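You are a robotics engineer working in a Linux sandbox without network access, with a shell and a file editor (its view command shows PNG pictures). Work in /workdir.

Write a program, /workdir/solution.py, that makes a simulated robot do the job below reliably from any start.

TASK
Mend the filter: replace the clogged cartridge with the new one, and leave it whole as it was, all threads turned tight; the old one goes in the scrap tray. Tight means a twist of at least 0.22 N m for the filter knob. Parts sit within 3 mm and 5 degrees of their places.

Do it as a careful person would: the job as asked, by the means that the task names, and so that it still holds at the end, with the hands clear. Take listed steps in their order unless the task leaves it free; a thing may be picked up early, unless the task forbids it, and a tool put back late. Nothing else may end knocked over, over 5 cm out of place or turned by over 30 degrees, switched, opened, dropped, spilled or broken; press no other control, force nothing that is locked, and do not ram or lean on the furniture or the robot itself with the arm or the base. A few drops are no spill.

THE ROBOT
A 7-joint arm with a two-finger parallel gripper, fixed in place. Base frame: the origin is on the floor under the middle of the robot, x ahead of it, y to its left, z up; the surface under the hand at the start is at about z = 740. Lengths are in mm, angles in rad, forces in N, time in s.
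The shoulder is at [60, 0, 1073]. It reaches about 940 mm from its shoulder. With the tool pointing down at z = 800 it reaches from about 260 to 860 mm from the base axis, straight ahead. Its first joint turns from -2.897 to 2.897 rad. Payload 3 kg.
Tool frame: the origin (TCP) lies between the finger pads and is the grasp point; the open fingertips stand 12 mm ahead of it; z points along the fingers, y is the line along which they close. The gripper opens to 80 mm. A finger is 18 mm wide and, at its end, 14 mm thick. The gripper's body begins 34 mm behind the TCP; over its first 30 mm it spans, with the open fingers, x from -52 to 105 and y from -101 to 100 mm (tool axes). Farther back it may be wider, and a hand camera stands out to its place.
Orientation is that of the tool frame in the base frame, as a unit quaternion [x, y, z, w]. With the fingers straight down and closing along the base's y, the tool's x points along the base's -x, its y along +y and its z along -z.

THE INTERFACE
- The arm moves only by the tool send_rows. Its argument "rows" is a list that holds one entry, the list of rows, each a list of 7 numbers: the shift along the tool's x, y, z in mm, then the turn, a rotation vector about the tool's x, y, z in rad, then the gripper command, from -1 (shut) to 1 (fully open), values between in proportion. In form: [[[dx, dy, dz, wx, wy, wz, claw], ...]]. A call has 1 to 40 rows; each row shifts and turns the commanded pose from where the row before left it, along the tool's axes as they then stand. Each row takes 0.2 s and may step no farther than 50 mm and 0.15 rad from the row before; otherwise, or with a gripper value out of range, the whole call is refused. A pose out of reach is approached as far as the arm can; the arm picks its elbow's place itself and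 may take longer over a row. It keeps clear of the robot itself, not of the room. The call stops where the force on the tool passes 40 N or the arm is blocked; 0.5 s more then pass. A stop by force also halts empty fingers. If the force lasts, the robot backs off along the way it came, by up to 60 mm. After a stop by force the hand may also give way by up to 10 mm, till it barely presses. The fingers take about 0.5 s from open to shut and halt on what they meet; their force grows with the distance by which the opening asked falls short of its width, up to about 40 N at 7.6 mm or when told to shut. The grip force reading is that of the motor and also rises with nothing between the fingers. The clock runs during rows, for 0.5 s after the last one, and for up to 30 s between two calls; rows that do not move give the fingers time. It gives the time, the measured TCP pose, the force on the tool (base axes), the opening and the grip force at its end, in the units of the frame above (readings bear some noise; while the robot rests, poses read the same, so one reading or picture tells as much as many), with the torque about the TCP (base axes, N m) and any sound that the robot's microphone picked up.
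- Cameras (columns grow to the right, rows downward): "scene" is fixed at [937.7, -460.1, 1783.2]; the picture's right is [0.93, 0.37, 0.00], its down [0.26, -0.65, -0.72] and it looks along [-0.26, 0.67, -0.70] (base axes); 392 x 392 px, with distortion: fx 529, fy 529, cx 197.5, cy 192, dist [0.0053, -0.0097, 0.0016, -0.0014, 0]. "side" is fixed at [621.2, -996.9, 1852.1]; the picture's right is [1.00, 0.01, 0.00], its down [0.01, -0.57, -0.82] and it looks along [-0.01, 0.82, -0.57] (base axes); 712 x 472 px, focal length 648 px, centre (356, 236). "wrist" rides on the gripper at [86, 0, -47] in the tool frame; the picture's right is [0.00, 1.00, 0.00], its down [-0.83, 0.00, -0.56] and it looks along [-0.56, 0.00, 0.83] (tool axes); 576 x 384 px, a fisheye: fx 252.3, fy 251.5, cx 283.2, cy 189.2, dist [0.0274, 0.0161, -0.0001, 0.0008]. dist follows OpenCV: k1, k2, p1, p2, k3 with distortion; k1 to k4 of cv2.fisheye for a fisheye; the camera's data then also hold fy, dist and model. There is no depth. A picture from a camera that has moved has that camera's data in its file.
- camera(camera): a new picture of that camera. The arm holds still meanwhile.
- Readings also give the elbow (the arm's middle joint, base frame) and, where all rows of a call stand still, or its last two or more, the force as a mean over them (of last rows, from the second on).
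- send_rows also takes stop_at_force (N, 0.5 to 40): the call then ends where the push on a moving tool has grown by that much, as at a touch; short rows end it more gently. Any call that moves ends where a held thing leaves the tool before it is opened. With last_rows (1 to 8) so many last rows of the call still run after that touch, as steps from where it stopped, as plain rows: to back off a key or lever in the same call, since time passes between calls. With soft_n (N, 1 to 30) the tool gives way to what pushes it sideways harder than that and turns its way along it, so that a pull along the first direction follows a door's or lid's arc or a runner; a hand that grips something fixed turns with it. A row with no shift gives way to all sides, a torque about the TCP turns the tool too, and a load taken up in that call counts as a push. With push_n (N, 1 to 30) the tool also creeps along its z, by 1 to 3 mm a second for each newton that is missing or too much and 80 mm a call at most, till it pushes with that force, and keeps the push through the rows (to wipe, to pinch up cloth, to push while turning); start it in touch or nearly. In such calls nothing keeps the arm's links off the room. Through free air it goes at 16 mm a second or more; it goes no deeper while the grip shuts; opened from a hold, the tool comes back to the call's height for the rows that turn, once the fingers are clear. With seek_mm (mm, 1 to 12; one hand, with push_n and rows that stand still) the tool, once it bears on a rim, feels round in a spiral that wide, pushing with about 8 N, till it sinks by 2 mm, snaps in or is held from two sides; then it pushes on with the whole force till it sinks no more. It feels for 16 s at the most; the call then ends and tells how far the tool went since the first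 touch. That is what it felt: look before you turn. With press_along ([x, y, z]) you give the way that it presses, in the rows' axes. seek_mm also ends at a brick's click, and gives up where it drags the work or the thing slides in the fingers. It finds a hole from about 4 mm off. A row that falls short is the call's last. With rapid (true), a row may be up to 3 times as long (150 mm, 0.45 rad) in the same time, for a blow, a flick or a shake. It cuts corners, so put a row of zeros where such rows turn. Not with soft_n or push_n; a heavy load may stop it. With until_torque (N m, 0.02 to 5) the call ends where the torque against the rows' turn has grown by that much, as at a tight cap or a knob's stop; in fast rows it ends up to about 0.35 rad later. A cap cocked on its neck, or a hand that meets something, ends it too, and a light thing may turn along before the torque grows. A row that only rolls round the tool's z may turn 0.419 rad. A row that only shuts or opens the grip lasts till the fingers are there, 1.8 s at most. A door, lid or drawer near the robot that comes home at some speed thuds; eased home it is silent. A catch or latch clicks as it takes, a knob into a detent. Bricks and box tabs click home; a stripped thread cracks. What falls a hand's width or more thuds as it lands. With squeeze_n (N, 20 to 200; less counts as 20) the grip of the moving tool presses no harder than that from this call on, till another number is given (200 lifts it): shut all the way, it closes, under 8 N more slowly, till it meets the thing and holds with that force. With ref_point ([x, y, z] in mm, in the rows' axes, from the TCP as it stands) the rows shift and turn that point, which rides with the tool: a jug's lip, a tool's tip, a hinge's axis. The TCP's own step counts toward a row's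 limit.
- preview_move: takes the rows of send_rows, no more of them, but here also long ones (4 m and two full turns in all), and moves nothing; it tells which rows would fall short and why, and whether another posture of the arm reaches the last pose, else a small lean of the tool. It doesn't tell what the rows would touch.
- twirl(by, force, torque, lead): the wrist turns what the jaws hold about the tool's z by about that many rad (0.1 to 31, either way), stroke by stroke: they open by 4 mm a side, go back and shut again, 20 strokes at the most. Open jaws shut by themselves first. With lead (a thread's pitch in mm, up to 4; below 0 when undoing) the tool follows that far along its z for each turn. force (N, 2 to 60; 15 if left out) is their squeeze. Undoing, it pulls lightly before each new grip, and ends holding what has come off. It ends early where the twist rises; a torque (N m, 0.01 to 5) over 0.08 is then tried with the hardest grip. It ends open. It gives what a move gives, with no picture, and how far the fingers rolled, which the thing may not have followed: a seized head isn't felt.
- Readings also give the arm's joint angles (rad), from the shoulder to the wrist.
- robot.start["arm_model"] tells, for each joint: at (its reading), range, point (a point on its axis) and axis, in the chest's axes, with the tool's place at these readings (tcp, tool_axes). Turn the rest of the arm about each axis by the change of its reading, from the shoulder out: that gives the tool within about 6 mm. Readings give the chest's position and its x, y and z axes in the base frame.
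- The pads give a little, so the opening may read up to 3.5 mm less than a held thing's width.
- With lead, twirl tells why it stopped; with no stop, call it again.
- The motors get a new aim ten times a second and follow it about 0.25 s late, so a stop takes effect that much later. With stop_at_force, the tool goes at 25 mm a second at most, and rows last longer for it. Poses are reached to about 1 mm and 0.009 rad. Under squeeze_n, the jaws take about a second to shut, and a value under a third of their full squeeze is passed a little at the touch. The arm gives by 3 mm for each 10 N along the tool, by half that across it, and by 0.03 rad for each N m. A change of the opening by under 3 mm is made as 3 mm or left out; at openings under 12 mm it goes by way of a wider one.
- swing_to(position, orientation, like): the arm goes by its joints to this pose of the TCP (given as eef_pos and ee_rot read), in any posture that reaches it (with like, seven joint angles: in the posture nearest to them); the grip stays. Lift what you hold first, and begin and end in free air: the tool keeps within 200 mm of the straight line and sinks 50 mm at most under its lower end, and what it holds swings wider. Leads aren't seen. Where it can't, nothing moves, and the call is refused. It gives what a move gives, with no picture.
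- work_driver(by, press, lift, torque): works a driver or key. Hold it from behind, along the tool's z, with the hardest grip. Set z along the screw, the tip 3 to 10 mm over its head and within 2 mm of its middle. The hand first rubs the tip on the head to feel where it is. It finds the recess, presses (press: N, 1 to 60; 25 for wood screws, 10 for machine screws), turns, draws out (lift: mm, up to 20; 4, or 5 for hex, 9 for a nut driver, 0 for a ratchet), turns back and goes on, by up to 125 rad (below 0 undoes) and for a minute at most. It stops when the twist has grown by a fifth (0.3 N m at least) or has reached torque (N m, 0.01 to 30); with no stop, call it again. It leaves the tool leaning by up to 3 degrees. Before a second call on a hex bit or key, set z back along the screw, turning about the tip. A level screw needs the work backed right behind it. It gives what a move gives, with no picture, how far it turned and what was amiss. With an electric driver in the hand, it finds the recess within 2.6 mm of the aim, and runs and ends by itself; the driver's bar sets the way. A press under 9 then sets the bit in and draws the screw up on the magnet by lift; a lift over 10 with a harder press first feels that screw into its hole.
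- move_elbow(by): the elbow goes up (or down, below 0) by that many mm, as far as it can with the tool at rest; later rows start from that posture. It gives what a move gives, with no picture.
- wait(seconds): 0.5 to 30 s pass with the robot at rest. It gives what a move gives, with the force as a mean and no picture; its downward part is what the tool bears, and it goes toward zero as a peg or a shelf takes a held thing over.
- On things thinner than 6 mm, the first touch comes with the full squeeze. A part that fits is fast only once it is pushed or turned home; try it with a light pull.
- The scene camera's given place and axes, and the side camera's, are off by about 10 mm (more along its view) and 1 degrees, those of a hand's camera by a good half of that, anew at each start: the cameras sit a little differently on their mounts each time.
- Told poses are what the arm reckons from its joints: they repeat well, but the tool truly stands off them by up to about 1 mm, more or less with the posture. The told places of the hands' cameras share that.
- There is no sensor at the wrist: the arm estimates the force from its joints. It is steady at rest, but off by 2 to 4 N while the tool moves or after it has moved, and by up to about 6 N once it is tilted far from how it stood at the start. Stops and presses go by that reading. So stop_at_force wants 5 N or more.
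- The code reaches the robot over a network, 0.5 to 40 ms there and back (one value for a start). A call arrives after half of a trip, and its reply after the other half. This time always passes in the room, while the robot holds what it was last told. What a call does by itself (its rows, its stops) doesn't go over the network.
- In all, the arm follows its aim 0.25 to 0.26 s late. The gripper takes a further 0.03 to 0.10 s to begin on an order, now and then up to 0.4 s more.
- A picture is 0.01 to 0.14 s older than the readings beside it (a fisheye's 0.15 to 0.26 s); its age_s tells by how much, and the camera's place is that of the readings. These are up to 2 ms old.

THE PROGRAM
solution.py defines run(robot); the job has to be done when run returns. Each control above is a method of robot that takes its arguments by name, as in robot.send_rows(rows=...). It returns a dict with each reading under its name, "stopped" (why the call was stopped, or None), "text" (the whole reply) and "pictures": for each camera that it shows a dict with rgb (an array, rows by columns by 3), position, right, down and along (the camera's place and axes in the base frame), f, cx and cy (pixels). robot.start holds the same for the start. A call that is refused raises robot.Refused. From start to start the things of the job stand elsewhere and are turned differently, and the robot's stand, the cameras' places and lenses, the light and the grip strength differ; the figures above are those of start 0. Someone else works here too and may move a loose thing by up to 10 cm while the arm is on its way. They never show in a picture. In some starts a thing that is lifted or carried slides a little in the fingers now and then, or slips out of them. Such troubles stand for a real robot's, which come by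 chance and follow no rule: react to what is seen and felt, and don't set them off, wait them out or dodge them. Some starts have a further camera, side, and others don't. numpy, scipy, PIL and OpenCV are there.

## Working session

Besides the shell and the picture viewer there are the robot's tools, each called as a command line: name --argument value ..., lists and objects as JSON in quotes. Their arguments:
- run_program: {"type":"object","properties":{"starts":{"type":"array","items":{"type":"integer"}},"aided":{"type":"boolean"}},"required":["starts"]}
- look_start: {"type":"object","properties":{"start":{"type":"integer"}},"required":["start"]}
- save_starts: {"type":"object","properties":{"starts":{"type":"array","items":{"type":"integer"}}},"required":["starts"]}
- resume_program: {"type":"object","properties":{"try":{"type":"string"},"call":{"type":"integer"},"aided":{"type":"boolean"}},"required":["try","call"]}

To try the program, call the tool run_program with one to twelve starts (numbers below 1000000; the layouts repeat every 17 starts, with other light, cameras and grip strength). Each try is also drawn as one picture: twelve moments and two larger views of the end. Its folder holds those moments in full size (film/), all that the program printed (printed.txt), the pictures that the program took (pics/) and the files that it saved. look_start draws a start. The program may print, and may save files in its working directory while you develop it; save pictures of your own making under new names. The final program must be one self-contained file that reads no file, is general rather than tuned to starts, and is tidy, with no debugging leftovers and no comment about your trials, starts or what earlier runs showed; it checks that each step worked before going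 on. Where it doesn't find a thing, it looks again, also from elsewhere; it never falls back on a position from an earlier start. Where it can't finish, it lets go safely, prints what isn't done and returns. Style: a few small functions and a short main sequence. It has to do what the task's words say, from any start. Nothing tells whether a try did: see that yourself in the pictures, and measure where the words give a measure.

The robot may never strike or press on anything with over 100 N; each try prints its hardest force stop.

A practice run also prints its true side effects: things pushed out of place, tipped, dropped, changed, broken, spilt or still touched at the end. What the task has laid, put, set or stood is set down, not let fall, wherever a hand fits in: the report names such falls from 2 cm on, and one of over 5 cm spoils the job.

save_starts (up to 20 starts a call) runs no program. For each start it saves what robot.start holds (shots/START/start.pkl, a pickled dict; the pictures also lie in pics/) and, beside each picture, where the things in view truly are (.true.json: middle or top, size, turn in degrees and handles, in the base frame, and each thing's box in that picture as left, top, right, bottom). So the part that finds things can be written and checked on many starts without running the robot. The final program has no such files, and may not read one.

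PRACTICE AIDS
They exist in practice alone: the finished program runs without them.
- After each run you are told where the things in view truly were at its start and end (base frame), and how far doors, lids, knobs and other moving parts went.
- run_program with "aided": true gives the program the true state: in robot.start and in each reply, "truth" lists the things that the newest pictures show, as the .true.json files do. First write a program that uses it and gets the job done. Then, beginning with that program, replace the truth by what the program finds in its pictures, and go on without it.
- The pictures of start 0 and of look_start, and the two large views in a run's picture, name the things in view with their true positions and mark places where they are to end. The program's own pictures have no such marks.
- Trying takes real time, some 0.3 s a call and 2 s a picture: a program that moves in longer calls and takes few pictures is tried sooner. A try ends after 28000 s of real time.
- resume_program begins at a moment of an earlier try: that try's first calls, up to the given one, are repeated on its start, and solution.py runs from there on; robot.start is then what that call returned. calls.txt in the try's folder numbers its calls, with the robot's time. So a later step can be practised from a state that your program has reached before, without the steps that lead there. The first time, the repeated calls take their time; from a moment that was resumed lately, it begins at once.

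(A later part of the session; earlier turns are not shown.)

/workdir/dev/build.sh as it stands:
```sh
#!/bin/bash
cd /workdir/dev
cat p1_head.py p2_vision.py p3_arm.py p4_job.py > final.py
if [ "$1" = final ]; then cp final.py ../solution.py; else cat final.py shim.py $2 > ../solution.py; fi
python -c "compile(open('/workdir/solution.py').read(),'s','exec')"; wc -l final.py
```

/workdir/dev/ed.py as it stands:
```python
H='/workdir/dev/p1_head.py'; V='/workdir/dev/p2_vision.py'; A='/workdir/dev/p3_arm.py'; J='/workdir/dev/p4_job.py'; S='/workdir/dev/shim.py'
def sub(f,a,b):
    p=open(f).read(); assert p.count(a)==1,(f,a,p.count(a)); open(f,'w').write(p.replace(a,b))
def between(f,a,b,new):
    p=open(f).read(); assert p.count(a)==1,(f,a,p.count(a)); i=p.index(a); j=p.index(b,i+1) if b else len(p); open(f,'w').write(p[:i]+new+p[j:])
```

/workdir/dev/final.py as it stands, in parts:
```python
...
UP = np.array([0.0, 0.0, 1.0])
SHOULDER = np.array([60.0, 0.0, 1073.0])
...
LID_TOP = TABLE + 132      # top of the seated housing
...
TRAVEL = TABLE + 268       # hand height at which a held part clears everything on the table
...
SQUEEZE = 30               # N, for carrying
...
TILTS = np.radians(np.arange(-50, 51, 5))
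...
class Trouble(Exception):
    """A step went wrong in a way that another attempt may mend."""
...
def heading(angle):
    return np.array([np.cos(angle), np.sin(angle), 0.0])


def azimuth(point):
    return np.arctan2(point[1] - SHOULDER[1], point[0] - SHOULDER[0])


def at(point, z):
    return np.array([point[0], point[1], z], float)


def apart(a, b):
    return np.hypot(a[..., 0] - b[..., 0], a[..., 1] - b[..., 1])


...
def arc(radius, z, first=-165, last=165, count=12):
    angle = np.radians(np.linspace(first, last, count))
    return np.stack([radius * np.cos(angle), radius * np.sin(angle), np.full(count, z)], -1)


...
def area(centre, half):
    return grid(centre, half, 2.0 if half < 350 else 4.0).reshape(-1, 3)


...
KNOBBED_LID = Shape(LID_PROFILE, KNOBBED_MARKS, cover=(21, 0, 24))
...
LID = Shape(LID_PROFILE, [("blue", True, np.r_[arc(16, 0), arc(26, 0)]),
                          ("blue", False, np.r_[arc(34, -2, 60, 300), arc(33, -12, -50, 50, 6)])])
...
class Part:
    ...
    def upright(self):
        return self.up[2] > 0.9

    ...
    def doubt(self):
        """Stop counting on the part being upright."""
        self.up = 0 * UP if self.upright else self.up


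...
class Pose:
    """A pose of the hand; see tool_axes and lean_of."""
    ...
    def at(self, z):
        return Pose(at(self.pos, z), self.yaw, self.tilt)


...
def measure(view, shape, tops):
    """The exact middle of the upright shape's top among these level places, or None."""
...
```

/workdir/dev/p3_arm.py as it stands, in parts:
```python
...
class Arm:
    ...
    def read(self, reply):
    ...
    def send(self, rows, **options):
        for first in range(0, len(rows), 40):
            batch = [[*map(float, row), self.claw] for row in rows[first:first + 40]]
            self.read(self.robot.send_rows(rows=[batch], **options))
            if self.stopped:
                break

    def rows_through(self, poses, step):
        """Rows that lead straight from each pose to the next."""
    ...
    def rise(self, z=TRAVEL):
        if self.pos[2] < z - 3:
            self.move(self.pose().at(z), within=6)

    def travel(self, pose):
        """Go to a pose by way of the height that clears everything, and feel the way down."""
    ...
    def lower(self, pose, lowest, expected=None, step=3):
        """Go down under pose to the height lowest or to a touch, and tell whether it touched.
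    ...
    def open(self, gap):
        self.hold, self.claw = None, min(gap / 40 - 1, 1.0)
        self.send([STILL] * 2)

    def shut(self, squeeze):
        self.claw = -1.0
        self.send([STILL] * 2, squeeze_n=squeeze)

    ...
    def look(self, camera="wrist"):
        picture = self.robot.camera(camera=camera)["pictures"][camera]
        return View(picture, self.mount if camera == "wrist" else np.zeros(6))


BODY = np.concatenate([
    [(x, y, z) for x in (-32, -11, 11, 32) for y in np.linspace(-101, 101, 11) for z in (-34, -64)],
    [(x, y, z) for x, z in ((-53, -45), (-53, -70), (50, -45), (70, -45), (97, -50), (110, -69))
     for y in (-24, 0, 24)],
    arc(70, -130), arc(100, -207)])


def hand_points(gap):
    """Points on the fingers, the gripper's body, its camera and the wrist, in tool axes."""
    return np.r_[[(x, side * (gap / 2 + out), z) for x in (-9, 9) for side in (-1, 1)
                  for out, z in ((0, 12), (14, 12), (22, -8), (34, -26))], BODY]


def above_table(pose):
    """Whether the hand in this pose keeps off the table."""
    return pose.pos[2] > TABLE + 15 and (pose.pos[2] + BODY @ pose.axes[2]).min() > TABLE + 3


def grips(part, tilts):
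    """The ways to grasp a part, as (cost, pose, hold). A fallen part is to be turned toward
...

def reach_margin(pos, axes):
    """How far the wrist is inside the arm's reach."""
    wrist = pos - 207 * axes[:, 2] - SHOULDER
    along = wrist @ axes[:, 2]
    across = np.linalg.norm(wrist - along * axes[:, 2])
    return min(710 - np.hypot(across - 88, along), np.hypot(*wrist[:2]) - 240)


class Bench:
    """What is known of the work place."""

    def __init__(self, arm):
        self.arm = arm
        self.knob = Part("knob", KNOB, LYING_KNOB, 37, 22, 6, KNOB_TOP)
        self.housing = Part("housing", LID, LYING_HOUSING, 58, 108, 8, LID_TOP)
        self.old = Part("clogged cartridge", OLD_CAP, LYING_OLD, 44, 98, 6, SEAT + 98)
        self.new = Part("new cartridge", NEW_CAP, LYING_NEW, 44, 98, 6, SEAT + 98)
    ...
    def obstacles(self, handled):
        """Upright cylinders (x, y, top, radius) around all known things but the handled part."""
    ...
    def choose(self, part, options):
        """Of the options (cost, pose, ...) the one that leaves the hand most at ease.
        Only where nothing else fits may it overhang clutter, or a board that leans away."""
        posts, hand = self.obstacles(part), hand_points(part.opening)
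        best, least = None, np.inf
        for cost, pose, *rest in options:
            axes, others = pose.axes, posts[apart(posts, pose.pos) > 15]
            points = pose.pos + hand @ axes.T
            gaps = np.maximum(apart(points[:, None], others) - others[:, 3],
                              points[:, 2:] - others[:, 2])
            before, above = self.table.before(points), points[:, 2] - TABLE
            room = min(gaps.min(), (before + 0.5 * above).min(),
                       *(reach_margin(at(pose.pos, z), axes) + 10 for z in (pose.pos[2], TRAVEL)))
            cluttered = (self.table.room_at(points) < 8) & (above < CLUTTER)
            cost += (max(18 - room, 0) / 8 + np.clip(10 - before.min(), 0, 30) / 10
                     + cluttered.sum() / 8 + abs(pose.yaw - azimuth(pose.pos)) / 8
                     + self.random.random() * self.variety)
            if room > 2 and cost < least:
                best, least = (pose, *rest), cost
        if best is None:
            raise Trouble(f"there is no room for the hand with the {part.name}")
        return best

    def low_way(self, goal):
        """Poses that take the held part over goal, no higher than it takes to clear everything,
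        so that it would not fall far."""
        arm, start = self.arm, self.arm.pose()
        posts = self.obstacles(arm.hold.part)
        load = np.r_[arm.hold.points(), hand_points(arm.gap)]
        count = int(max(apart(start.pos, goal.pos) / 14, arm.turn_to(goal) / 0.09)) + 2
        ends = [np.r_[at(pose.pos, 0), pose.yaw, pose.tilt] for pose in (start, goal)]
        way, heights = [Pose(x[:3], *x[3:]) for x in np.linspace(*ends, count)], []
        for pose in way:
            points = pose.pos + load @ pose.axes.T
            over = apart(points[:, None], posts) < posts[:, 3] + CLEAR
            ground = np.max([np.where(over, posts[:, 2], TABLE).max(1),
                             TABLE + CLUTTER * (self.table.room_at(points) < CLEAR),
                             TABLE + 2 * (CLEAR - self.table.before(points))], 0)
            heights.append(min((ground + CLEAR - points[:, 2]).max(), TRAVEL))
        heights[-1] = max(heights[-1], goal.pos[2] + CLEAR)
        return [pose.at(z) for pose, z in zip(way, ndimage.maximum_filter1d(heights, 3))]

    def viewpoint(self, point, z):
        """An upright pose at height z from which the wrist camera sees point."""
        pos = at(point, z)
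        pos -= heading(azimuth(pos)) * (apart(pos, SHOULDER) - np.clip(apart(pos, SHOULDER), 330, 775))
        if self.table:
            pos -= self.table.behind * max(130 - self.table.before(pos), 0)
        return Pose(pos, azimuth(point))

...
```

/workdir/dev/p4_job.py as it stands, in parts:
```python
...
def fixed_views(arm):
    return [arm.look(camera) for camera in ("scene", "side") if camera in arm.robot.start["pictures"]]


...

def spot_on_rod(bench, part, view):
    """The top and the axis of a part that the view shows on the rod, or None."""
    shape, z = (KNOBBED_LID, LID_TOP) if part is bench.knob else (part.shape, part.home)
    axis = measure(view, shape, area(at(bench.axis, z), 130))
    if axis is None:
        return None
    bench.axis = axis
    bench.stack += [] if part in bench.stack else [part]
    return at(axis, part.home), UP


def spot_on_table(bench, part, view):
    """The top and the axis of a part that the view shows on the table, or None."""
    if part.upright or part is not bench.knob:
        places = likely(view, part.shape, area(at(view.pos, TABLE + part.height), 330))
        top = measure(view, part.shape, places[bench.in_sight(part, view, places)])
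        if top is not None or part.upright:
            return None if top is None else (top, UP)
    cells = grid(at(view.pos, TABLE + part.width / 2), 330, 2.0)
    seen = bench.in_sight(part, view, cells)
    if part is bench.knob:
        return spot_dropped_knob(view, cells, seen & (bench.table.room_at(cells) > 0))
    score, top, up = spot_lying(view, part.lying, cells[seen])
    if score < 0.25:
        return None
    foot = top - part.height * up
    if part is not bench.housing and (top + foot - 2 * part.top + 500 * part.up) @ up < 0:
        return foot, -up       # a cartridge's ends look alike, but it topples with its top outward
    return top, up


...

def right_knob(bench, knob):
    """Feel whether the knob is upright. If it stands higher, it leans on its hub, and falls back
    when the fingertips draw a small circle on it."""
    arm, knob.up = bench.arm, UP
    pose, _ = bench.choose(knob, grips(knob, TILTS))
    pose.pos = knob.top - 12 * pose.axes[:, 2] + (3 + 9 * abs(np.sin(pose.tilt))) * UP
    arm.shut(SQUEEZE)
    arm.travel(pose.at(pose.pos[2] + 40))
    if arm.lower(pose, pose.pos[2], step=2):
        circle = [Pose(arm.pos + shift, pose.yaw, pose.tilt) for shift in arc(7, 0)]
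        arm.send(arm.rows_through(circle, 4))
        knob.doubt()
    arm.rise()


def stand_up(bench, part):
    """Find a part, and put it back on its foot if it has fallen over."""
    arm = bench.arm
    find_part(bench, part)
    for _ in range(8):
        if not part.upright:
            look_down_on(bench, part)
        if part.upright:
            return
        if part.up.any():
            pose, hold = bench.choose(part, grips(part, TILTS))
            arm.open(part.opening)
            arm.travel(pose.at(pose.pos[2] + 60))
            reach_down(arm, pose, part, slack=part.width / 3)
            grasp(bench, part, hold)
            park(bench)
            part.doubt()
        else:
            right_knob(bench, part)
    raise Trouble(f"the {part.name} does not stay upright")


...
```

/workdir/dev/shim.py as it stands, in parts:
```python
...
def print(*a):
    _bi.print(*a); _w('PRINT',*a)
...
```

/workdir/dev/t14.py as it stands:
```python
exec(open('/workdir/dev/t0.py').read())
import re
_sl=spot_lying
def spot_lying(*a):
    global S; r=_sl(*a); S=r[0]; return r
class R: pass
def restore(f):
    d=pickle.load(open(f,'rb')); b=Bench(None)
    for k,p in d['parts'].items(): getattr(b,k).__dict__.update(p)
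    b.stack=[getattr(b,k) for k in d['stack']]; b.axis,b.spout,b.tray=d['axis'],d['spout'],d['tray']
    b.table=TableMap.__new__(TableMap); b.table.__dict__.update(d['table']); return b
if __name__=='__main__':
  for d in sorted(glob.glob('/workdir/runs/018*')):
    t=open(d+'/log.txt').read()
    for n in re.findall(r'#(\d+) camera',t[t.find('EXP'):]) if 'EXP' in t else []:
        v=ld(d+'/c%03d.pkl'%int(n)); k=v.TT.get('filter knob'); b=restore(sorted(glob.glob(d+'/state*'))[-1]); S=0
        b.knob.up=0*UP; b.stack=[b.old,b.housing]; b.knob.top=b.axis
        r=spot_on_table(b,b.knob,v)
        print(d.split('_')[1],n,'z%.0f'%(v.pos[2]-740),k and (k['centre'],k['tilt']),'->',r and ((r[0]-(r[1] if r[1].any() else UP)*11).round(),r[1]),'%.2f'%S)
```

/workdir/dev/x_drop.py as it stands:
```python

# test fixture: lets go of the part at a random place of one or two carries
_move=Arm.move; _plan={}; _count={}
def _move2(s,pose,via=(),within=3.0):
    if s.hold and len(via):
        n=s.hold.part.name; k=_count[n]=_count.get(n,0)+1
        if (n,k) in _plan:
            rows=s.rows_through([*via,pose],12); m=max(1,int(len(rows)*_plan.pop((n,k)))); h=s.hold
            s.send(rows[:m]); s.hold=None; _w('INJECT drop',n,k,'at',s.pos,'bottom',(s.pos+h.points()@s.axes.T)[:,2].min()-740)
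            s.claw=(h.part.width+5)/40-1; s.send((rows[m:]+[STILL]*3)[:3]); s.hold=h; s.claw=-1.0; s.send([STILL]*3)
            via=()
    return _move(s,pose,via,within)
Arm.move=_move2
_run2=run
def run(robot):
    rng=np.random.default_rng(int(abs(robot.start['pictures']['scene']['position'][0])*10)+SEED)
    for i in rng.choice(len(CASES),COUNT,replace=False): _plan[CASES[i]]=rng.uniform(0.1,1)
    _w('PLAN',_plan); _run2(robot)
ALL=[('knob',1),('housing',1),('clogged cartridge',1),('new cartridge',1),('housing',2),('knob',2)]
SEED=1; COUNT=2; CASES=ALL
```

View /workdir/dev/v.png

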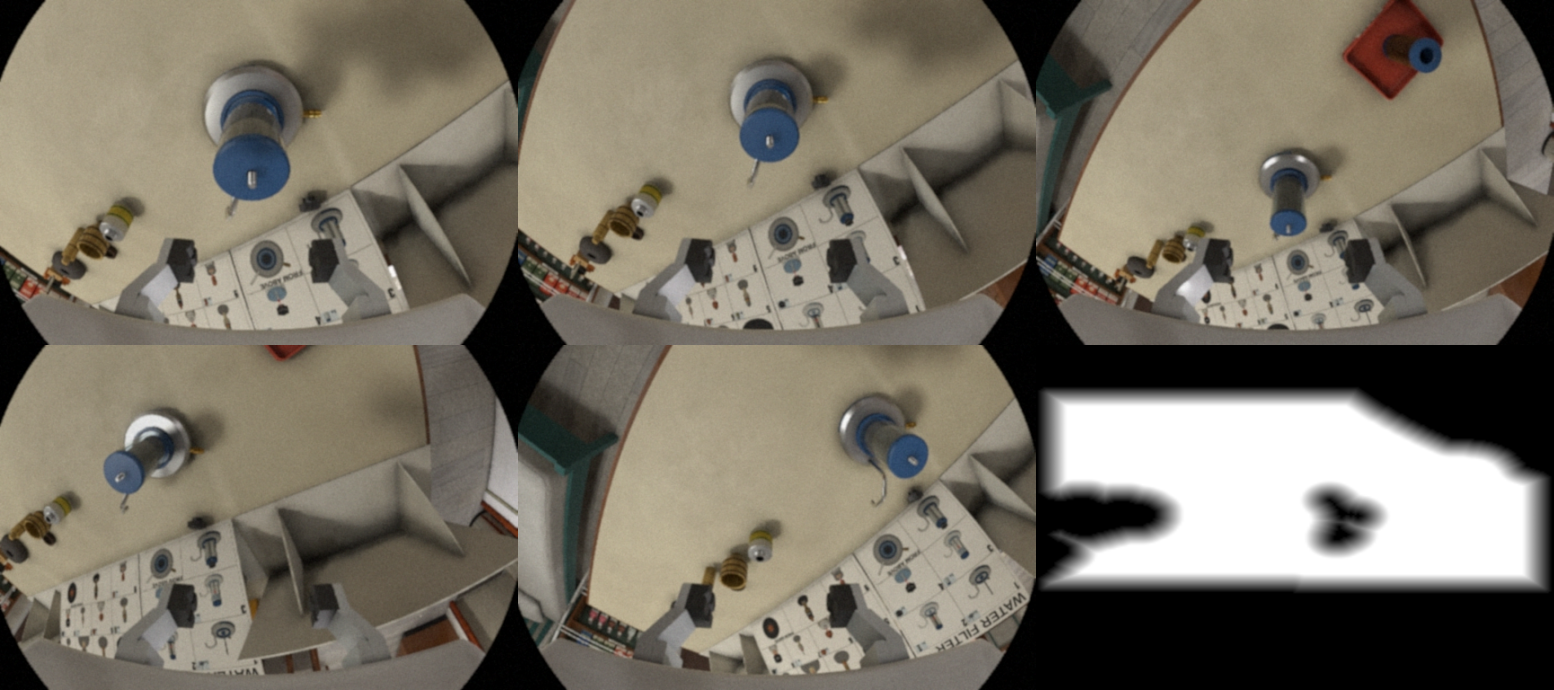

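```bash
cd /workdir/dev && cp p3_arm.py bak/p3_021.py && cp p4_job.py bak/p4_021.py && python - <<'E'
from ed import *
between(A,'def hand_points(gap):','def above_table','''def wrist_of(pose):
    """The middle of the arm's wrist with the hand in this pose, and by how much the hand is then
    bent down from the forearm."""
    tool = pose.axes[:, 2]
    flange = pose.pos - 207 * tool
    ahead = heading(azimuth(flange))
    slope = np.arctan2(-tool[2], tool @ ahead)
    wrist = flange - 88 * (np.sin(slope) * ahead + np.cos(slope) * UP)
    far, low = apart(wrist, SHOULDER), SHOULDER[2] - wrist[2]
    span = np.hypot(far, low)
    corner = np.arccos(min((FOREARM ** 2 - UPPER_ARM ** 2 + span ** 2) / (2 * FOREARM * span), 1))
    return wrist, slope - np.arctan2(low, far) - corner - 0.21


def hand_points(pose, gap):
    """Points on the fingers, the gripper's body, its camera and the wrist."""
    fingers = [(x, side * (gap / 2 + out), z) for x in (-9, 9) for side in (-1, 1)
               for out, z in ((0, 12), (14, 12), (22, -8), (34, -26))]
    return np.r_[pose.pos + np.r_[fingers, BODY] @ pose.axes.T, wrist_of(pose)[0] + WRIST]


''')
sub(A,'''    arc(70, -130), arc(100, -207)])
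''','''    arc(70, -130), arc(100, -207)])
WRIST = np.r_[arc(100, -30), arc(50, -65)]
UPPER_ARM, FOREARM = 327, 393
''')
between(A,'def reach_margin','class Bench','''def reach_margin(pose):
    """How far the pose is inside what the arm can reach without bending its wrist far back."""
    tool = pose.axes[:, 2]
    flange = pose.pos - 207 * tool - SHOULDER
    across = np.linalg.norm(np.cross(flange, tool))
    return min(710 - np.hypot(across - 88, flange @ tool), np.hypot(*flange[:2]) - 240,
               80 * (wrist_of(pose)[1] + 0.3))


''')
sub(A,'''        posts, hand = self.obstacles(part), hand_points(part.opening)
        best, least = None, np.inf
        for cost, pose, *rest in options:
            axes, others = pose.axes, posts[apart(posts, pose.pos) > 15]
            points = pose.pos + hand @ axes.T
''','''        posts, best, least = self.obstacles(part), None, np.inf
        for cost, pose, *rest in options:
            points, others = hand_points(pose, part.opening), posts[apart(posts, pose.pos) > 15]
''')
sub(A,'''                       *(reach_margin(at(pose.pos, z), axes) + 10 for z in (pose.pos[2], TRAVEL)))
''','''                       reach_margin(pose) + 10, reach_margin(pose.at(TRAVEL)) + 10)
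''')
sub(A,'''        load = np.r_[arm.hold.points(), hand_points(arm.gap)]
''','')
sub(A,'''            points = pose.pos + load @ pose.axes.T
''','''            points = np.r_[pose.pos + arm.hold.points() @ pose.axes.T, hand_points(pose, arm.gap)]
''')
sub(A,'''        pos = at(point, z)
        pos -= heading(azimuth(pos)) * (apart(pos, SHOULDER) - np.clip(apart(pos, SHOULDER), 330, 775))
''','''        pos = at(SHOULDER, z) + heading(azimuth(point)) * np.clip(apart(point, SHOULDER), 330, 775)
''')
sub(J,'''    return [arm.look(camera) for camera in ("scene", "side") if camera in arm.robot.start["pictures"]]
''','''    return [arm.look(camera) for camera in arm.robot.start["pictures"] if camera != "wrist"]
''')
between(J,'def spot_on_rod','def spot_on_table','''def spot_on_rod(bench, part, view):
    """The top and the axis of a part that the view shows on the rod, or None."""
    shape, z = (KNOBBED_LID, LID_TOP) if part is bench.knob else (part.shape, part.home)
    places = area(at(bench.axis, z), 130)
    axis = measure(view, shape, places)
    if axis is not None:
        bench.axis = axis
        bench.stack += [] if part in bench.stack else [part]
        return at(axis, part.home), UP
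    if part is bench.knob and part in bench.stack and measure(view, LID, places) is not None:
        bench.stack.remove(part)
        bench.wound = 0.0
        raise Trouble("the knob is not on the lid")
    return None


''')
between(J,'def right_knob','def stand_up','''def right_knob(bench, knob):
    """Feel whether the knob is upright. If it stands higher, it leans on its hub, and falls back
    when the fingertips draw a small circle on it."""
    arm, knob.up = bench.arm, UP
    pose, _ = bench.choose(knob, grips(knob, TILTS))
    pose.pos = knob.top - 12 * pose.axes[:, 2] + 6 * abs(np.sin(pose.tilt)) * UP
    arm.shut(SQUEEZE)
    arm.travel(pose.at(pose.pos[2] + 40))
    touched = arm.lower(pose, pose.pos[2] - 10, step=2)
    if not touched or abs(arm.pos[2] - pose.pos[2]) > 3:
        knob.doubt()
    if touched and not knob.upright:
        circle = [Pose(arm.pos + shift, pose.yaw, pose.tilt) for shift in arc(7, 0)]
        arm.send(arm.rows_through(circle, 4))
    arm.rise()


''')
E
./build.sh dev x_drop.py; cat t20.py; python - <<'E'
exec(open('/workdir/dev/t0.py').read())
for r,z,t in [(505,840,60),(400,840,30),(340,756,0),(330,1008,0),(827,769,45),(540,840,40),(600,840,60),(700,840,60),(540,840,35),(540,756,30),(540,756,-50)]:
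    p=Pose(np.array([60+r,0,z],float),0,np.radians(t)); print(r,z,t,wrist_of(p),reach_margin(p))
E
```

```text
1333 final.py
__name__='x'; exec(open('/workdir/dev/t14.py').read())
import re
rng=np.random.default_rng(1); res={}; t0=time.time()
for D in sorted(glob.glob('/workdir/runs/020*')+glob.glob('/workdir/runs/017*')):
    t=open(D+'/log.txt').read(); i=t.find('>> put_on . new')
    if i<0: continue
    n=int(re.findall(r'#(\d+) ',t[:i])[-1]); 
    for name in ('new','housing','knob'):
      for k in range(5):
        b=restore(D+'/state%03d.st'%n); p=getattr(b,name)
        if name!='new': b.stack=[b.new]+([b.housing] if name=='knob' else [])
        posts=b.obstacles(p)
        while 1:
            c=at(b.axis,TABLE+p.width/2)+rng.uniform(70,280)*heading(rng.uniform(0,6.3)); u=heading(rng.uniform(0,6.3))
            if name=='knob': u=[u,UP,-UP][k%3]; c=c if k%3==0 else at(c,TABLE+11)
            P=c+np.linspace(-1,1,5)[:,None]*u*(p.height/2-p.width/2 if name!='knob' else 0)
            low=posts[(posts[:,3]>15)|(posts[:,3]==3)]
            if (apart(P[:,None],low)-low[:,3]).min()>p.width/2 and b.table.room_at(P).min()>p.width/2-6 and apart(c,b.tray.mean(0))>70: break
        p.top,p.up=c+u*p.height/2,u
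        try: pose,hold=b.choose(p,grips(p,TILTS)); r='ok'
        except Trouble: r='NO'; print(D[14:],name,c,u,'axis %.0f wall %.0f reach %.0f'%(apart(c,b.axis),b.table.before(c),apart(c,SHOULDER)))
        res.setdefault(name,[]).append(r=='ok')
print({k:(np.mean(v),len(v)) for k,v in res.items()},time.time()-t0)
505 840 60 (array([341.7,   0. , 867.3]), np.float64(-1.2227912870901634)) -73.82330296721307
400 840 30 (array([280.3,   0. , 975.3]), np.float64(-0.5598190779266239)) -20.78552623412991
340 756 0 (array([312.,   0., 963.]), np.float64(-0.015434179055146907)) 22.765265675588246
330 1008 0 (array([ 302.,    0., 1215.]), np.float64(0.9301303003597257)) 90.0
827 769 45 (array([678.4,   0. , 853.1]), np.float64(-0.15029622828978004)) 11.976301736817597
540 840 40 (array([399.5,   0. , 942. ]), np.float64(-0.5959038172868353)) -23.672305382946824
600 840 60 (array([436.7,   0. , 867.3]), np.float64(-0.9997059228969336)) -55.97647383175469
700 840 60 (array([536.7,   0. , 867.3]), np.float64(-0.7746324746874079)) -37.970597974992636
540 840 35 (array([409.2,   0. , 959.1]), np.float64(-0.4521970386986023)) -12.175763095888183
540 756 30 (array([420.3,   0. , 891.3]), np.float64(-0.4756546265161279)) -14.052370121290231
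540 756 -50 (array([702. ,   0. , 956.5]), np.float64(1.658405157440329)) 57.50398515505549
```

```bash
cd /workdir/dev && python - <<'E'
from ed import *
sub(A,'80 * (wrist_of(pose)[1] + 0.3))','80 * (wrist_of(pose)[1] + 0.42))')
E
./build.sh dev x_drop.py; timeout 550 python t20.py | tail -70
```

```text
1333 final.py
020_start1 new [494.9 671.5 762. ] [-0.8  0.6  0. ] axis 165 wall 32 reach 800
020_start10 knob [816.2 223.7 758.5] [ 0.1 -1.   0. ] axis 112 wall 117 reach 789
020_start13 new [889.8 284.1 762. ] [0.9 0.5 0. ] axis 151 wall 77 reach 877
020_start13 new [935.3 201.1 762. ] [-0.6  0.8  0. ] axis 206 wall 104 reach 898
020_start13 housing [877.  318.1 769. ] [-0.6 -0.8  0. ] axis 147 wall 62 reach 877
020_start15 new [898.3 190.2 762. ] [ 1.  -0.2  0. ] axis 130 wall 136 reach 860
020_start15 housing [942.3 149.7 769. ] [1. 0. 0.] axis 186 wall 134 reach 895
020_start15 housing [902.  202.5 769. ] [-0.1  1.   0. ] axis 130 wall 125 reach 866
020_start15 knob [989.8 185.1 758.5] [ 0.1 -1.   0. ] axis 220 wall 75 reach 948
020_start15 knob [989.7  90.8 758.5] [ 0.8 -0.6  0. ] axis 257 wall 142 reach 934
020_start16 housing [869.5 221.4 769. ] [ 1.  -0.2  0. ] axis 139 wall 136 reach 839
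020_start16 knob [814.6 218.7 751. ] [0. 0. 1.] axis 90 wall 177 reach 786
020_start16 knob [834.9 312.7 758.5] [0.9 0.5 0. ] axis 107 wall 95 reach 836
020_start16 knob [809.8 311.8 751. ] [0. 0. 1.] axis 85 wall 114 reach 812
020_start2 new [ 722.3 -550.6  762. ] [-0.7  0.7  0. ] axis 161 wall 78 reach 861
020_start2 new [ 770.  -507.4  762. ] [0.1 1.  0. ] axis 176 wall 31 reach 873
020_start2 knob [ 770.4 -431.5  758.5] [0.2 1.  0. ] axis 161 wall 31 reach 831
020_start4 new [973.2 228.  762. ] [0.9 0.5 0. ] axis 279 wall 52 reach 941
020_start4 knob [805.5 283.8 758.5] [ 0.9 -0.5  0. ] axis 103 wall 134 reach 798
020_start4 knob [803.6 284.5 751. ] [0. 0. 1.] axis 101 wall 134 reach 796
020_start5 new [861.  240.2 762. ] [-0.8  0.6  0. ] axis 125 wall 123 reach 836
020_start5 new [893.1 347.  762. ] [ 0.9 -0.4  0. ] axis 176 wall 25 reach 902
020_start5 knob [892.9 312.4 751. ] [0. 0. 1.] axis 162 wall 49 reach 890
020_start7 knob [828.4 266.5 758.5] [-0.5 -0.8  0. ] axis 130 wall 132 reach 813
{'new': (np.float64(0.8363636363636363), 55), 'housing': (np.float64(0.9272727272727272), 55), 'knob': (np.float64(0.8), 55)} 91.59387445449829
```

run_program --starts '[2,12,13,22,24,26,27,28]' --aided true

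```text
start 2: the program ran to its end; ended at 913 s after 266 calls; force stops 0; side effects: none; picture: runs/022_start2/film.png
truly, at the start (base frame, mm): cartridge middle [648.0, -582.0, 789.0], turned 177.0 degrees; clear filter housing middle [610.0, -435.0, 818.0], turned -90.0 degrees; filter knob middle [610.0, -435.0, 883.0], turned -90.0 degrees; clogged cartridge middle [610.0, -435.0, 813.0], turned -90.0 degrees; scrap tray top [508.0, -151.0, 744.0], turned -74.0 degrees; scrap tray middle [508.0, -151.0, 752.0], turned -74.0 degrees
truly, at the end (base frame, mm): cartridge middle [611.0, -435.0, 813.0], turned -178.0 degrees; clear filter housing middle [611.0, -435.0, 818.0], turned -50.0 degrees; filter knob middle [610.0, -434.0, 883.0], turned -132.0 degrees; clogged cartridge middle [513.0, -150.0, 793.0], turned -90.0 degrees; scrap tray top [508.0, -151.0, 744.0], turned -74.0 degrees; filter base middle [611.0, -444.0, 813.0], turned -91.0 degrees; filter leaflet middle [894.0, -515.0, 873.0], turned -90.0 degrees; torch canister middle [600.0, -730.0, 775.0], turned -90.0 degrees; scrap tray middle [508.0, -151.0, 752.0], turned -74.0 degrees; syrup caddy leaflet middle [896.0, -175.0, 873.0], turned 90.0 degrees
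Trying to take the knob off: the knob slipped out of the fingers
Trying to take the housing off: the housing slipped out of the fingers
Trying to screw the knob on: the knob does not stay in view
The filter has its new cartridge and is closed tight; the old one is in the tray.

start 12: the program ran to its end; ended at 659 s after 249 calls; force stops 5, the hardest at 40 N; side effects: none; picture: runs/022_start12/film.png
truly, at the start (base frame, mm): cartridge middle [654.0, 269.0, 789.0], turned -110.0 degrees; clear filter housing middle [527.0, 407.0, 818.0], turned -45.0 degrees; filter knob middle [527.0, 407.0, 883.0], turned -45.0 degrees; clogged cartridge middle [527.0, 407.0, 813.0], turned -45.0 degrees; scrap tray top [299.0, 520.0, 744.0], turned -31.0 degrees; scrap tray middle [299.0, 520.0, 752.0], turned -31.0 degrees; filter base middle [534.0, 401.0, 813.0], turned -45.0 degrees
truly, at the end (base frame, mm): cartridge middle [528.0, 407.0, 813.0], turned -103.0 degrees; clear filter housing middle [527.0, 407.0, 818.0], turned -83.0 degrees; filter knob middle [389.0, 297.0, 758.0], turned 162.0 degrees; clogged cartridge middle [303.0, 522.0, 793.0], turned -42.0 degrees; scrap tray top [299.0, 520.0, 744.0], turned -31.0 degrees; filter base middle [535.0, 402.0, 813.0], turned -45.0 degrees; scrap tray middle [299.0, 520.0, 752.0], turned -31.0 degrees; torch canister middle [728.0, 191.0, 775.0], turned -45.0 degrees
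Trying to take the housing off: the housing slipped out of the fingers
Trying to screw the knob on: the knob slipped out of the fingers
Trying to screw the knob on: the knob did not come to rest where it should
Trying to screw the knob on: the knob did not come to rest where it should
Trying to screw the knob on: the knob did not come to rest where it should
Trying to screw the knob on: the knob did not come to rest where it should
Trying to screw the knob on: the knob did not come to rest where it should
Trying to screw the knob on: the arm fell short of a pose (stopped in row 1: the force on the tool passed its limit at 40 N (the readings are from after the stop); the commanded pose is now the measured one)
Trying to screw the knob on: the knob did not come to rest where it should
Trying to screw the knob on: the knob did not come to rest where it should
Trying to screw the knob on: the knob did not come to rest where it should
Trying to free the hand: the knob did not come to rest where it should
Trying to free the hand: the knob did not come to rest where it should
Trying to free the hand: the knob did not come to rest where it should
Not done: screw the knob on

start 13: the program ran to its end; ended at 945 s after 285 calls; force stops 0; side effects: none; picture: runs/022_start13/film.png
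truly, at the start (base frame, mm): cartridge middle [745.0, 26.0, 789.0], turned 167.0 degrees; clear filter housing middle [739.0, 265.0, 818.0], turned -45.0 degrees; filter knob middle [739.0, 265.0, 883.0], turned -45.0 degrees; clogged cartridge middle [739.0, 265.0, 813.0], turned -45.0 degrees; scrap tray top [500.0, 340.0, 744.0], turned -38.0 degrees; scrap tray middle [500.0, 340.0, 752.0], turned -38.0 degrees
truly, at the end (base frame, mm): cartridge middle [739.0, 266.0, 813.0], turned 167.0 degrees; clear filter housing middle [739.0, 266.0, 818.0], turned 148.0 degrees; filter knob middle [739.0, 265.0, 883.0], turned -78.0 degrees; clogged cartridge middle [503.0, 342.0, 793.0], turned -39.0 degrees; scrap tray top [500.0, 340.0, 744.0], turned -38.0 degrees; filter base middle [746.0, 260.0, 813.0], turned -45.0 degrees; filter leaflet middle [996.0, 409.0, 873.0], turned -45.0 degrees; scrap tray middle [500.0, 340.0, 752.0], turned -38.0 degrees; torch canister middle [940.0, 49.0, 775.0], turned -45.0 degrees; syrup caddy leaflet middle [758.0, 651.0, 873.0], turned 135.0 degrees
Trying to take the knob off: the knob slipped out of the fingers
Trying to put the housing on: the housing slipped out of the fingers
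The filter has its new cartridge and is closed tight; the old one is in the tray.

start 22: the program ran to its end; ended at 800 s after 230 calls; force stops 0; side effects: none; picture: runs/022_start22/film.png
truly, at the start (base frame, mm): cartridge middle [817.0, 85.0, 789.0], turned -148.0 degrees; clear filter housing middle [739.0, 265.0, 818.0], turned -45.0 degrees; filter knob middle [739.0, 265.0, 883.0], turned -45.0 degrees; clogged cartridge middle [739.0, 265.0, 813.0], turned -45.0 degrees; scrap tray top [491.0, 385.0, 744.0], turned -29.0 degrees; scrap tray middle [491.0, 385.0, 752.0], turned -29.0 degrees
truly, at the end (base frame, mm): cartridge middle [738.0, 267.0, 813.0], turned -146.0 degrees; clear filter housing middle [738.0, 267.0, 818.0], turned -44.0 degrees; filter knob middle [737.0, 266.0, 883.0], turned -72.0 degrees; clogged cartridge middle [494.0, 388.0, 793.0], turned -43.0 degrees; scrap tray top [491.0, 385.0, 744.0], turned -29.0 degrees; filter base middle [745.0, 261.0, 813.0], turned -44.0 degrees; filter leaflet middle [996.0, 409.0, 873.0], turned -45.0 degrees; scrap tray middle [491.0, 385.0, 752.0], turned -29.0 degrees; torch canister middle [940.0, 49.0, 775.0], turned -45.0 degrees; syrup caddy leaflet middle [758.0, 651.0, 873.0], turned 135.0 degrees
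Trying to fit the new cartridge: the new cartridge slipped out of the fingers
Trying to screw the knob on: the knob slipped out of the fingers
The filter has its new cartridge and is closed tight; the old one is in the tray.

start 24: the program ran to its end; ended at 734 s after 246 calls; force stops 0; side effects: wf housing on the floor; picture: runs/022_start24/film.png
truly, at the start (base frame, mm): cartridge middle [782.0, 172.0, 789.0], turned -85.0 degrees; clear filter housing middle [704.0, 300.0, 818.0], turned -45.0 degrees; filter knob middle [704.0, 300.0, 883.0], turned -45.0 degrees; clogged cartridge middle [704.0, 300.0, 813.0], turned -45.0 degrees; scrap tray top [555.0, 544.0, 744.0], turned -35.0 degrees; filter base middle [711.0, 295.0, 813.0], turned -45.0 degrees; scrap tray middle [555.0, 544.0, 752.0], turned -35.0 degrees
truly, at the end (base frame, mm): cartridge middle [782.0, 172.0, 789.0], turned -85.0 degrees; clear filter housing middle [1432.0, 1392.0, 29.0], turned -130.0 degrees; filter knob middle [555.0, 212.0, 751.0], turned -39.0 degrees; clogged cartridge middle [704.0, 301.0, 813.0], turned -50.0 degrees; scrap tray top [555.0, 544.0, 744.0], turned -35.0 degrees
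Trying to take the housing off: the housing slipped out of the fingers
Trying to take the housing off: the housing does not stay in view
Trying to take the housing off: the fingers missed the housing
Trying to take the housing off: the fingers missed the housing
Trying to take the housing off: the fingers missed the housing
Trying to take the housing off: the fingers missed the housing
Trying to take the housing off: the fingers missed the housing
Trying to take the housing off: the fingers missed the housing
Trying to take the housing off: the fingers missed the housing
Trying to take the housing off: the fingers missed the housing
Not done: take the housing off, scrap the clogged cartridge, fit the new cartridge, put the housing on, screw the knob on

start 26: the program ran to its end; ended at 806 s after 229 calls; force stops 0; side effects: none; picture: runs/022_start26/film.png
truly, at the start (base frame, mm): cartridge middle [491.0, 289.0, 789.0], turned -33.0 degrees; clear filter housing middle [633.0, 300.0, 818.0], turned -45.0 degrees; filter knob middle [633.0, 300.0, 883.0], turned -45.0 degrees; clogged cartridge middle [633.0, 300.0, 813.0], turned -45.0 degrees; scrap tray top [423.0, 449.0, 744.0], turned -65.0 degrees; filter base middle [641.0, 295.0, 813.0], turned -45.0 degrees; scrap tray middle [423.0, 449.0, 752.0], turned -65.0 degrees
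truly, at the end (base frame, mm): cartridge middle [633.0, 301.0, 813.0], turned -38.0 degrees; clear filter housing middle [633.0, 300.0, 818.0], turned -71.0 degrees; filter knob middle [633.0, 300.0, 883.0], turned -66.0 degrees; clogged cartridge middle [423.0, 452.0, 793.0], turned -42.0 degrees; scrap tray top [423.0, 449.0, 744.0], turned -65.0 degrees; filter base middle [641.0, 295.0, 813.0], turned -45.0 degrees; filter leaflet middle [890.0, 444.0, 873.0], turned -45.0 degrees; scrap tray middle [423.0, 449.0, 752.0], turned -65.0 degrees; torch canister middle [834.0, 85.0, 775.0], turned -45.0 degrees; syrup caddy leaflet middle [652.0, 687.0, 873.0], turned 135.0 degrees
Trying to take the housing off: the housing slipped out of the fingers
Trying to fit the new cartridge: the new cartridge slipped out of the fingers
The filter has its new cartridge and is closed tight; the old one is in the tray.

start 27: the program ran to its end; ended at 1023 s after 362 calls; force stops 0; side effects: wf housing on the floor; picture: runs/022_start27/film.png
truly, at the start (base frame, mm): cartridge middle [866.0, 98.0, 789.0], turned -3.0 degrees; clear filter housing middle [704.0, 230.0, 818.0], turned -45.0 degrees; filter knob middle [704.0, 230.0, 883.0], turned -45.0 degrees; clogged cartridge middle [704.0, 230.0, 813.0], turned -45.0 degrees; scrap tray top [579.0, 479.0, 744.0], turned -72.0 degrees
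truly, at the end (base frame, mm): cartridge middle [704.0, 230.0, 813.0], turned -17.0 degrees; clear filter housing middle [690.0, -531.0, 29.0], turned -58.0 degrees; filter knob middle [616.0, 83.0, 751.0], turned -53.0 degrees; clogged cartridge middle [582.0, 483.0, 793.0], turned -23.0 degrees; scrap tray top [579.0, 479.0, 744.0], turned -72.0 degrees
Trying to put the housing on: the housing slipped out of the fingers
Trying to put the housing on: the housing is not to be seen
Trying to put the housing on: the housing is not to be seen
Trying to put the housing on: the housing is not to be seen
Trying to put the housing on: the housing is not to be seen
Trying to put the housing on: the housing is not to be seen
Trying to put the housing on: the housing is not to be seen
Trying to put the housing on: the housing is not to be seen
Trying to put the housing on: the housing is not to be seen
Trying to put the housing on: the housing is not to be seen
Not done: put the housing on, screw the knob on

start 28: the program ran to its end; ended at 874 s after 261 calls; force stops 0; side effects: none; picture: runs/022_start28/film.png
truly, at the start (base frame, mm): cartridge middle [663.0, 149.0, 789.0], turned 57.0 degrees; clear filter housing middle [633.0, 301.0, 818.0], turned -45.0 degrees; filter knob middle [633.0, 301.0, 883.0], turned -45.0 degrees; clogged cartridge middle [633.0, 301.0, 813.0], turned -45.0 degrees; scrap tray top [508.0, 506.0, 744.0], turned -38.0 degrees; filter base middle [641.0, 295.0, 813.0], turned -45.0 degrees
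truly, at the end (base frame, mm): cartridge middle [633.0, 301.0, 813.0], turned 35.0 degrees; clear filter housing middle [633.0, 301.0, 818.0], turned -46.0 degrees; filter knob middle [633.0, 301.0, 883.0], turned -43.0 degrees; clogged cartridge middle [506.0, 514.0, 793.0], turned -43.0 degrees; scrap tray top [508.0, 506.0, 744.0], turned -38.0 degrees; filter base middle [640.0, 295.0, 813.0], turned -46.0 degrees; filter leaflet middle [890.0, 445.0, 873.0], turned -45.0 degrees; scrap tray middle [508.0, 506.0, 752.0], turned -38.0 degrees; torch canister middle [834.0, 85.0, 775.0], turned -45.0 degrees; syrup caddy leaflet middle [651.0, 687.0, 873.0], turned 135.0 degrees
Trying to fit the new cartridge: the new cartridge slipped out of the fingers
Trying to screw the knob on: the knob slipped out of the fingers
The filter has its new cartridge and is closed tight; the old one is in the tray.
```

```bash
cd /workdir/dev && awk '/INJECT drop knob/{p=1} p' ../runs/022_start12/log.txt | cut -c1-230 | head -70
```

```text
INJECT drop knob 2 at [469.8 366.3 894.1] bottom 138.1497705695425
  #163 send 3r [-15.7  -1.8  -9.4] c0.05  t513.8 [482.7, 375.1, 902.9] F [-0.3, -0.7, 1.0] Tz 0.15 gap 41.9  heard: thud
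  #164 send 3r [0. 0. 0.] c-1.00  t515.1 [483.2, 375.5, 903.1] F [-0.1, -2.2, 0.5] Tz 0.09 gap 0.0  
PRINT Trying to screw the knob on: the knob slipped out of the fingers
>> free_hand .
  #165 send 2r [0. 0. 0.] c-0.45  t516.2 [483.2, 375.5, 903.1] F [-0.1, -2.0, 0.5] Tz 0.09 gap 22.1  
  #166 send 7r [   0.1   -0.1 -104.9] c-0.45  t518.1 [482.7, 375.2, 1007.6] F [0.3, -0.4, 0.2] Tz 0.07 gap 22.1  
>> screw_on . knob
>> put_on . knob
  #167 send 4r [-0.1 -0.1 -0.4] c-0.45  t519.5 [483.2, 375.6, 1009.0] F [-0.5, -0.3, 1.0] Tz 0.06 gap 22.1  
  #168 camera wrist
     TRUE N[527.0, 406.0, 813.0] y-103.0 t0 H[526.0, 407.0, 818.0] y-85.0 t0 K[427.0, 329.0, 751.0] y88.0 t180 O[303.0, 522.0, 793.0] y-42.0 t0 T[299.0, 520.0, 752.0] y-31.0 t0
   = spot_dropped_knob . [..] [..] -> ([425.86 328.54 740.  ],[-0. -0. -1.]) 
   = spot_on_table . knob . -> ([425.86 328.54 740.  ],[-0. -0. -1.]) 
   = spot_tray . [300.25 518.44 765.  ] 220 -> rim[299.8 516.2 765. ] 
>> look_down_on . knob
  #169 send 5r [34.1  3.1  0.9] c-0.45  t521.3 [455.5, 355.2, 1007.7] F [0.5, 1.1, 2.4] Tz -0.18 gap 22.1  
  #170 send 16r [-0.5 -0.1 77.7] c-0.45 {'stop_at_force': 7} t525.0 [455.9, 355.5, 929.5] F [-0.4, -0.8, 1.0] Tz 0.09 gap 22.1  
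  #171 send 4r [ 0.4  0.  -0.5] c-0.45  t526.3 [455.4, 355.0, 929.4] F [0.8, -2.8, 0.5] Tz 0.12 gap 22.1  
  #172 camera wrist
     TRUE N[527.0, 406.0, 813.0] y-103.0 t0 H[526.0, 407.0, 818.0] y-85.0 t0 K[427.0, 329.0, 751.0] y88.0 t180 O[303.0, 522.0, 793.0] y-42.0 t0 T[299.0, 520.0, 752.0] y-31.0 t0
   = spot_dropped_knob . [..] [..] -> ([426.18 328.43 740.  ],[-0. -0. -1.]) 
   = spot_on_table . knob . -> ([426.18 328.43 740.  ],[-0. -0. -1.]) 
   = choose . knob . -> (Pose([424.1 328.4 755.5] yaw-az -40 tilt 25),Hold(knob [ 4.6 -0.  14.9] tilt -155 turn 100)) 
  #173 send 2r [0. 0. 0.] c0.48  t529.3 [455.4, 355.1, 929.4] F [0.7, -2.7, 0.5] Tz 0.12 gap 59.1  
  #174 send 6r [ -0.8   0.1 -78.6] c0.48  t531.0 [455.5, 355.0, 1008.4] F [-0.3, -0.4, 1.5] Tz 0.12 gap 59.1  
  #175 send 12r [ 38.  -11.4  -6. ] c0.48  t533.9 [424.0, 328.3, 1007.6] F [0.4, 1.0, 0.3] Tz -0.01 gap 59.1  
  #176 send 39r [ 81.    0.4 174.2] c0.48 {'stop_at_force': 7} t542.2 [424.5, 328.0, 815.2] F [-0.1, -1.3, 2.6] Tz 0.18 gap 59.1  
  #177 send 4r [ 0.2  0.4 -0.4] c0.48  t543.5 [424.5, 327.9, 815.4] F [0.0, -1.4, 2.5] Tz 0.19 gap 59.1  
  #178 send 4r [10.9  0.6 22.4] c0.48  t545.0 [423.4, 328.1, 789.7] F [-0.5, -0.8, 1.7] Tz 0.16 gap 59.1  
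  #179 send 4r [-1.   0.2 -0.4] c0.48  t546.2 [424.3, 328.8, 791.0] F [0.3, -0.7, 3.6] Tz 0.2 gap 59.1  
  #180 send 4r [ 0.4 -0.4  0.4] c0.48  t547.6 [424.5, 328.6, 789.7] F [2.1, 1.1, 1.7] Tz 0.01 gap 59.1  
  #181 send 12r [14.7 -0.2 30.9] c0.48 {'stop_at_force': 7} t550.5 [424.6, 328.6, 756.4] F [-0.5, 0.3, 1.5] Tz 0.11 gap 59.1  
>> grasp . knob Hold(knob [ 4.6 -0.  14.9] tilt -155 turn 100)
  #182 send 2r [0. 0. 0.] c-1.00 {'squeeze_n': 30} t551.6 [424.4, 328.4, 755.6] F [0.1, -0.3, 1.1] Tz 0.09 gap 37.0  
>> park .
   = free_spot . knob -> [394.55 295.07 740.  ] 
   = choose . knob . -> (Pose([395.8 298.9 762.4] yaw-az 30 tilt -55)) 
   = low_way . Pose([395.8 298.9 762.4] yaw-az 30 tilt -55) -> 32 33 35 36 37 38 38 39 39 40 51 59 68 77 87 97 97 103 113 113 
  #183 send 33r [ 60.   -7.1 -76.1] c-1.00  t558.8 [395.6, 298.9, 853.4] F [-1.8, -0.3, 2.5] Tz 0.25 gap 37.0  
  #184 camera wrist
     TRUE N[527.0, 406.0, 813.0] y-103.0 t0 H[526.0, 407.0, 818.0] y-85.0 t0 K[394.0, 295.0, 850.0] y161.0 t100 O[303.0, 522.0, 793.0] y-42.0 t0 T[299.0, 520.0, 752.0] y-31.0 t0
   = check_hold . . -> None offset [ 4.65 -0.   14.93] tilt -155.0
>> stand . [394.55 295.07 740.  ]
  #185 send 4r [-0.1 -0.2 -0.1] c-1.00  t560.1 [395.6, 298.8, 853.5] F [-1.0, -0.1, 3.3] Tz 0.17 gap 37.0  
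  #186 send 36r [-87.   -0.3  60.9] c-1.00 {'stop_at_force': 7} t563.0 [395.5, 298.5, 825.1] F [-1.0, -0.3, 2.2] Tz 0.28 gap 37.0 STOP stopped in row 12: touch 
  #187 send 26r [-63.8  -0.   44.4] c-1.00 {'stop_at_force': 7} t563.9 [395.2, 298.1, 825.6] F [0.0, -1.0, 3.8] Tz 0.09 gap 37.0 STOP stopped in row 2: touch 
PRINT Trying to screw the knob on: the knob did not come to rest where it should
>> free_hand .
>> park .
   = free_spot . knob -> [394.55 295.07 740.  ] 
   = choose . knob . -> (Pose([395.8 298.9 762.4] yaw-az 30 tilt -55)) 
   = low_way . Pose([395.8 298.9 762.4] yaw-az 30 tilt -55) -> 113 113 
  #188 send 7r [ 21.8  -0.4 -16.6] c-1.00  t565.9 [396.3, 299.3, 852.2] F [0.1, -1.0, 1.9] Tz 0.24 gap 37.0  
  #189 camera wrist
     TRUE N[527.0, 406.0, 813.0] y-103.0 t0 H[527.0, 407.0, 818.0] y-85.0 t0 K[395.0, 295.0, 849.0] y161.0 t99 O[303.0, 522.0, 793.0] y-42.0 t0 T[299.0, 520.0, 752.0] y-31.0 t0
   = check_hold . . -> None offset [ 4.65 -0.   14.93] tilt -155.0
>> stand . [394.55 295.07 740.  ]
  #190 send 4r [0.3 0.3 0.4] c-1.00  t567.2 [396.2, 299.2, 852.0] F [0.8, 0.5, 2.8] Tz 0.14 gap 37.0  
  #191 send 35r [-85.3   0.3  60.6] c-1.00 {'stop_at_force': 7} t570.0 [396.1, 299.6, 825.1] F [-1.0, 0.4, 2.2] Tz 0.18 gap 37.0 STOP stopped in row 11: touch 
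  #192 send 26r [-62.9   0.3  45.6] c-1.00 {'stop_at_force': 7} t571.1 [395.8, 299.6, 823.6] F [-9.1, -7.2, 13.7] Tz 0.0 gap 37.0 STOP stopped in row 3: touch 
  #193 send 26r [-61.8   0.1  44.7] c-1.00 {'stop_at_force': 7} t571.7 [395.0, 298.5, 825.3] F [-1.9, -1.0, 3.4] Tz 0.32 gap 37.0 STOP stopped in row 1: the force on the tool passed its limit at 40 N (the readings are from after t
PRINT Trying to screw the knob on: the knob did not come to rest where it should
>> free_hand .
>> park .
   = free_spot . knob -> [390.55 299.07 740.  ] 
   = choose . knob . -> (Pose([391.8 302.9 762.4] yaw-az 30 tilt -55)) 
   = low_way . Pose([391.8 302.9 762.4] yaw-az 30 tilt -55) -> 110 110 
  #194 send 7r [ 18.1   4.2 -17.2] c-1.00  t573.7 [393.0, 304.0, 849.1] F [-0.4, -0.5, 3.5] Tz 0.01 gap 37.0  stops so far: 1, the hardest at 40 N
  #195 camera wrist
```

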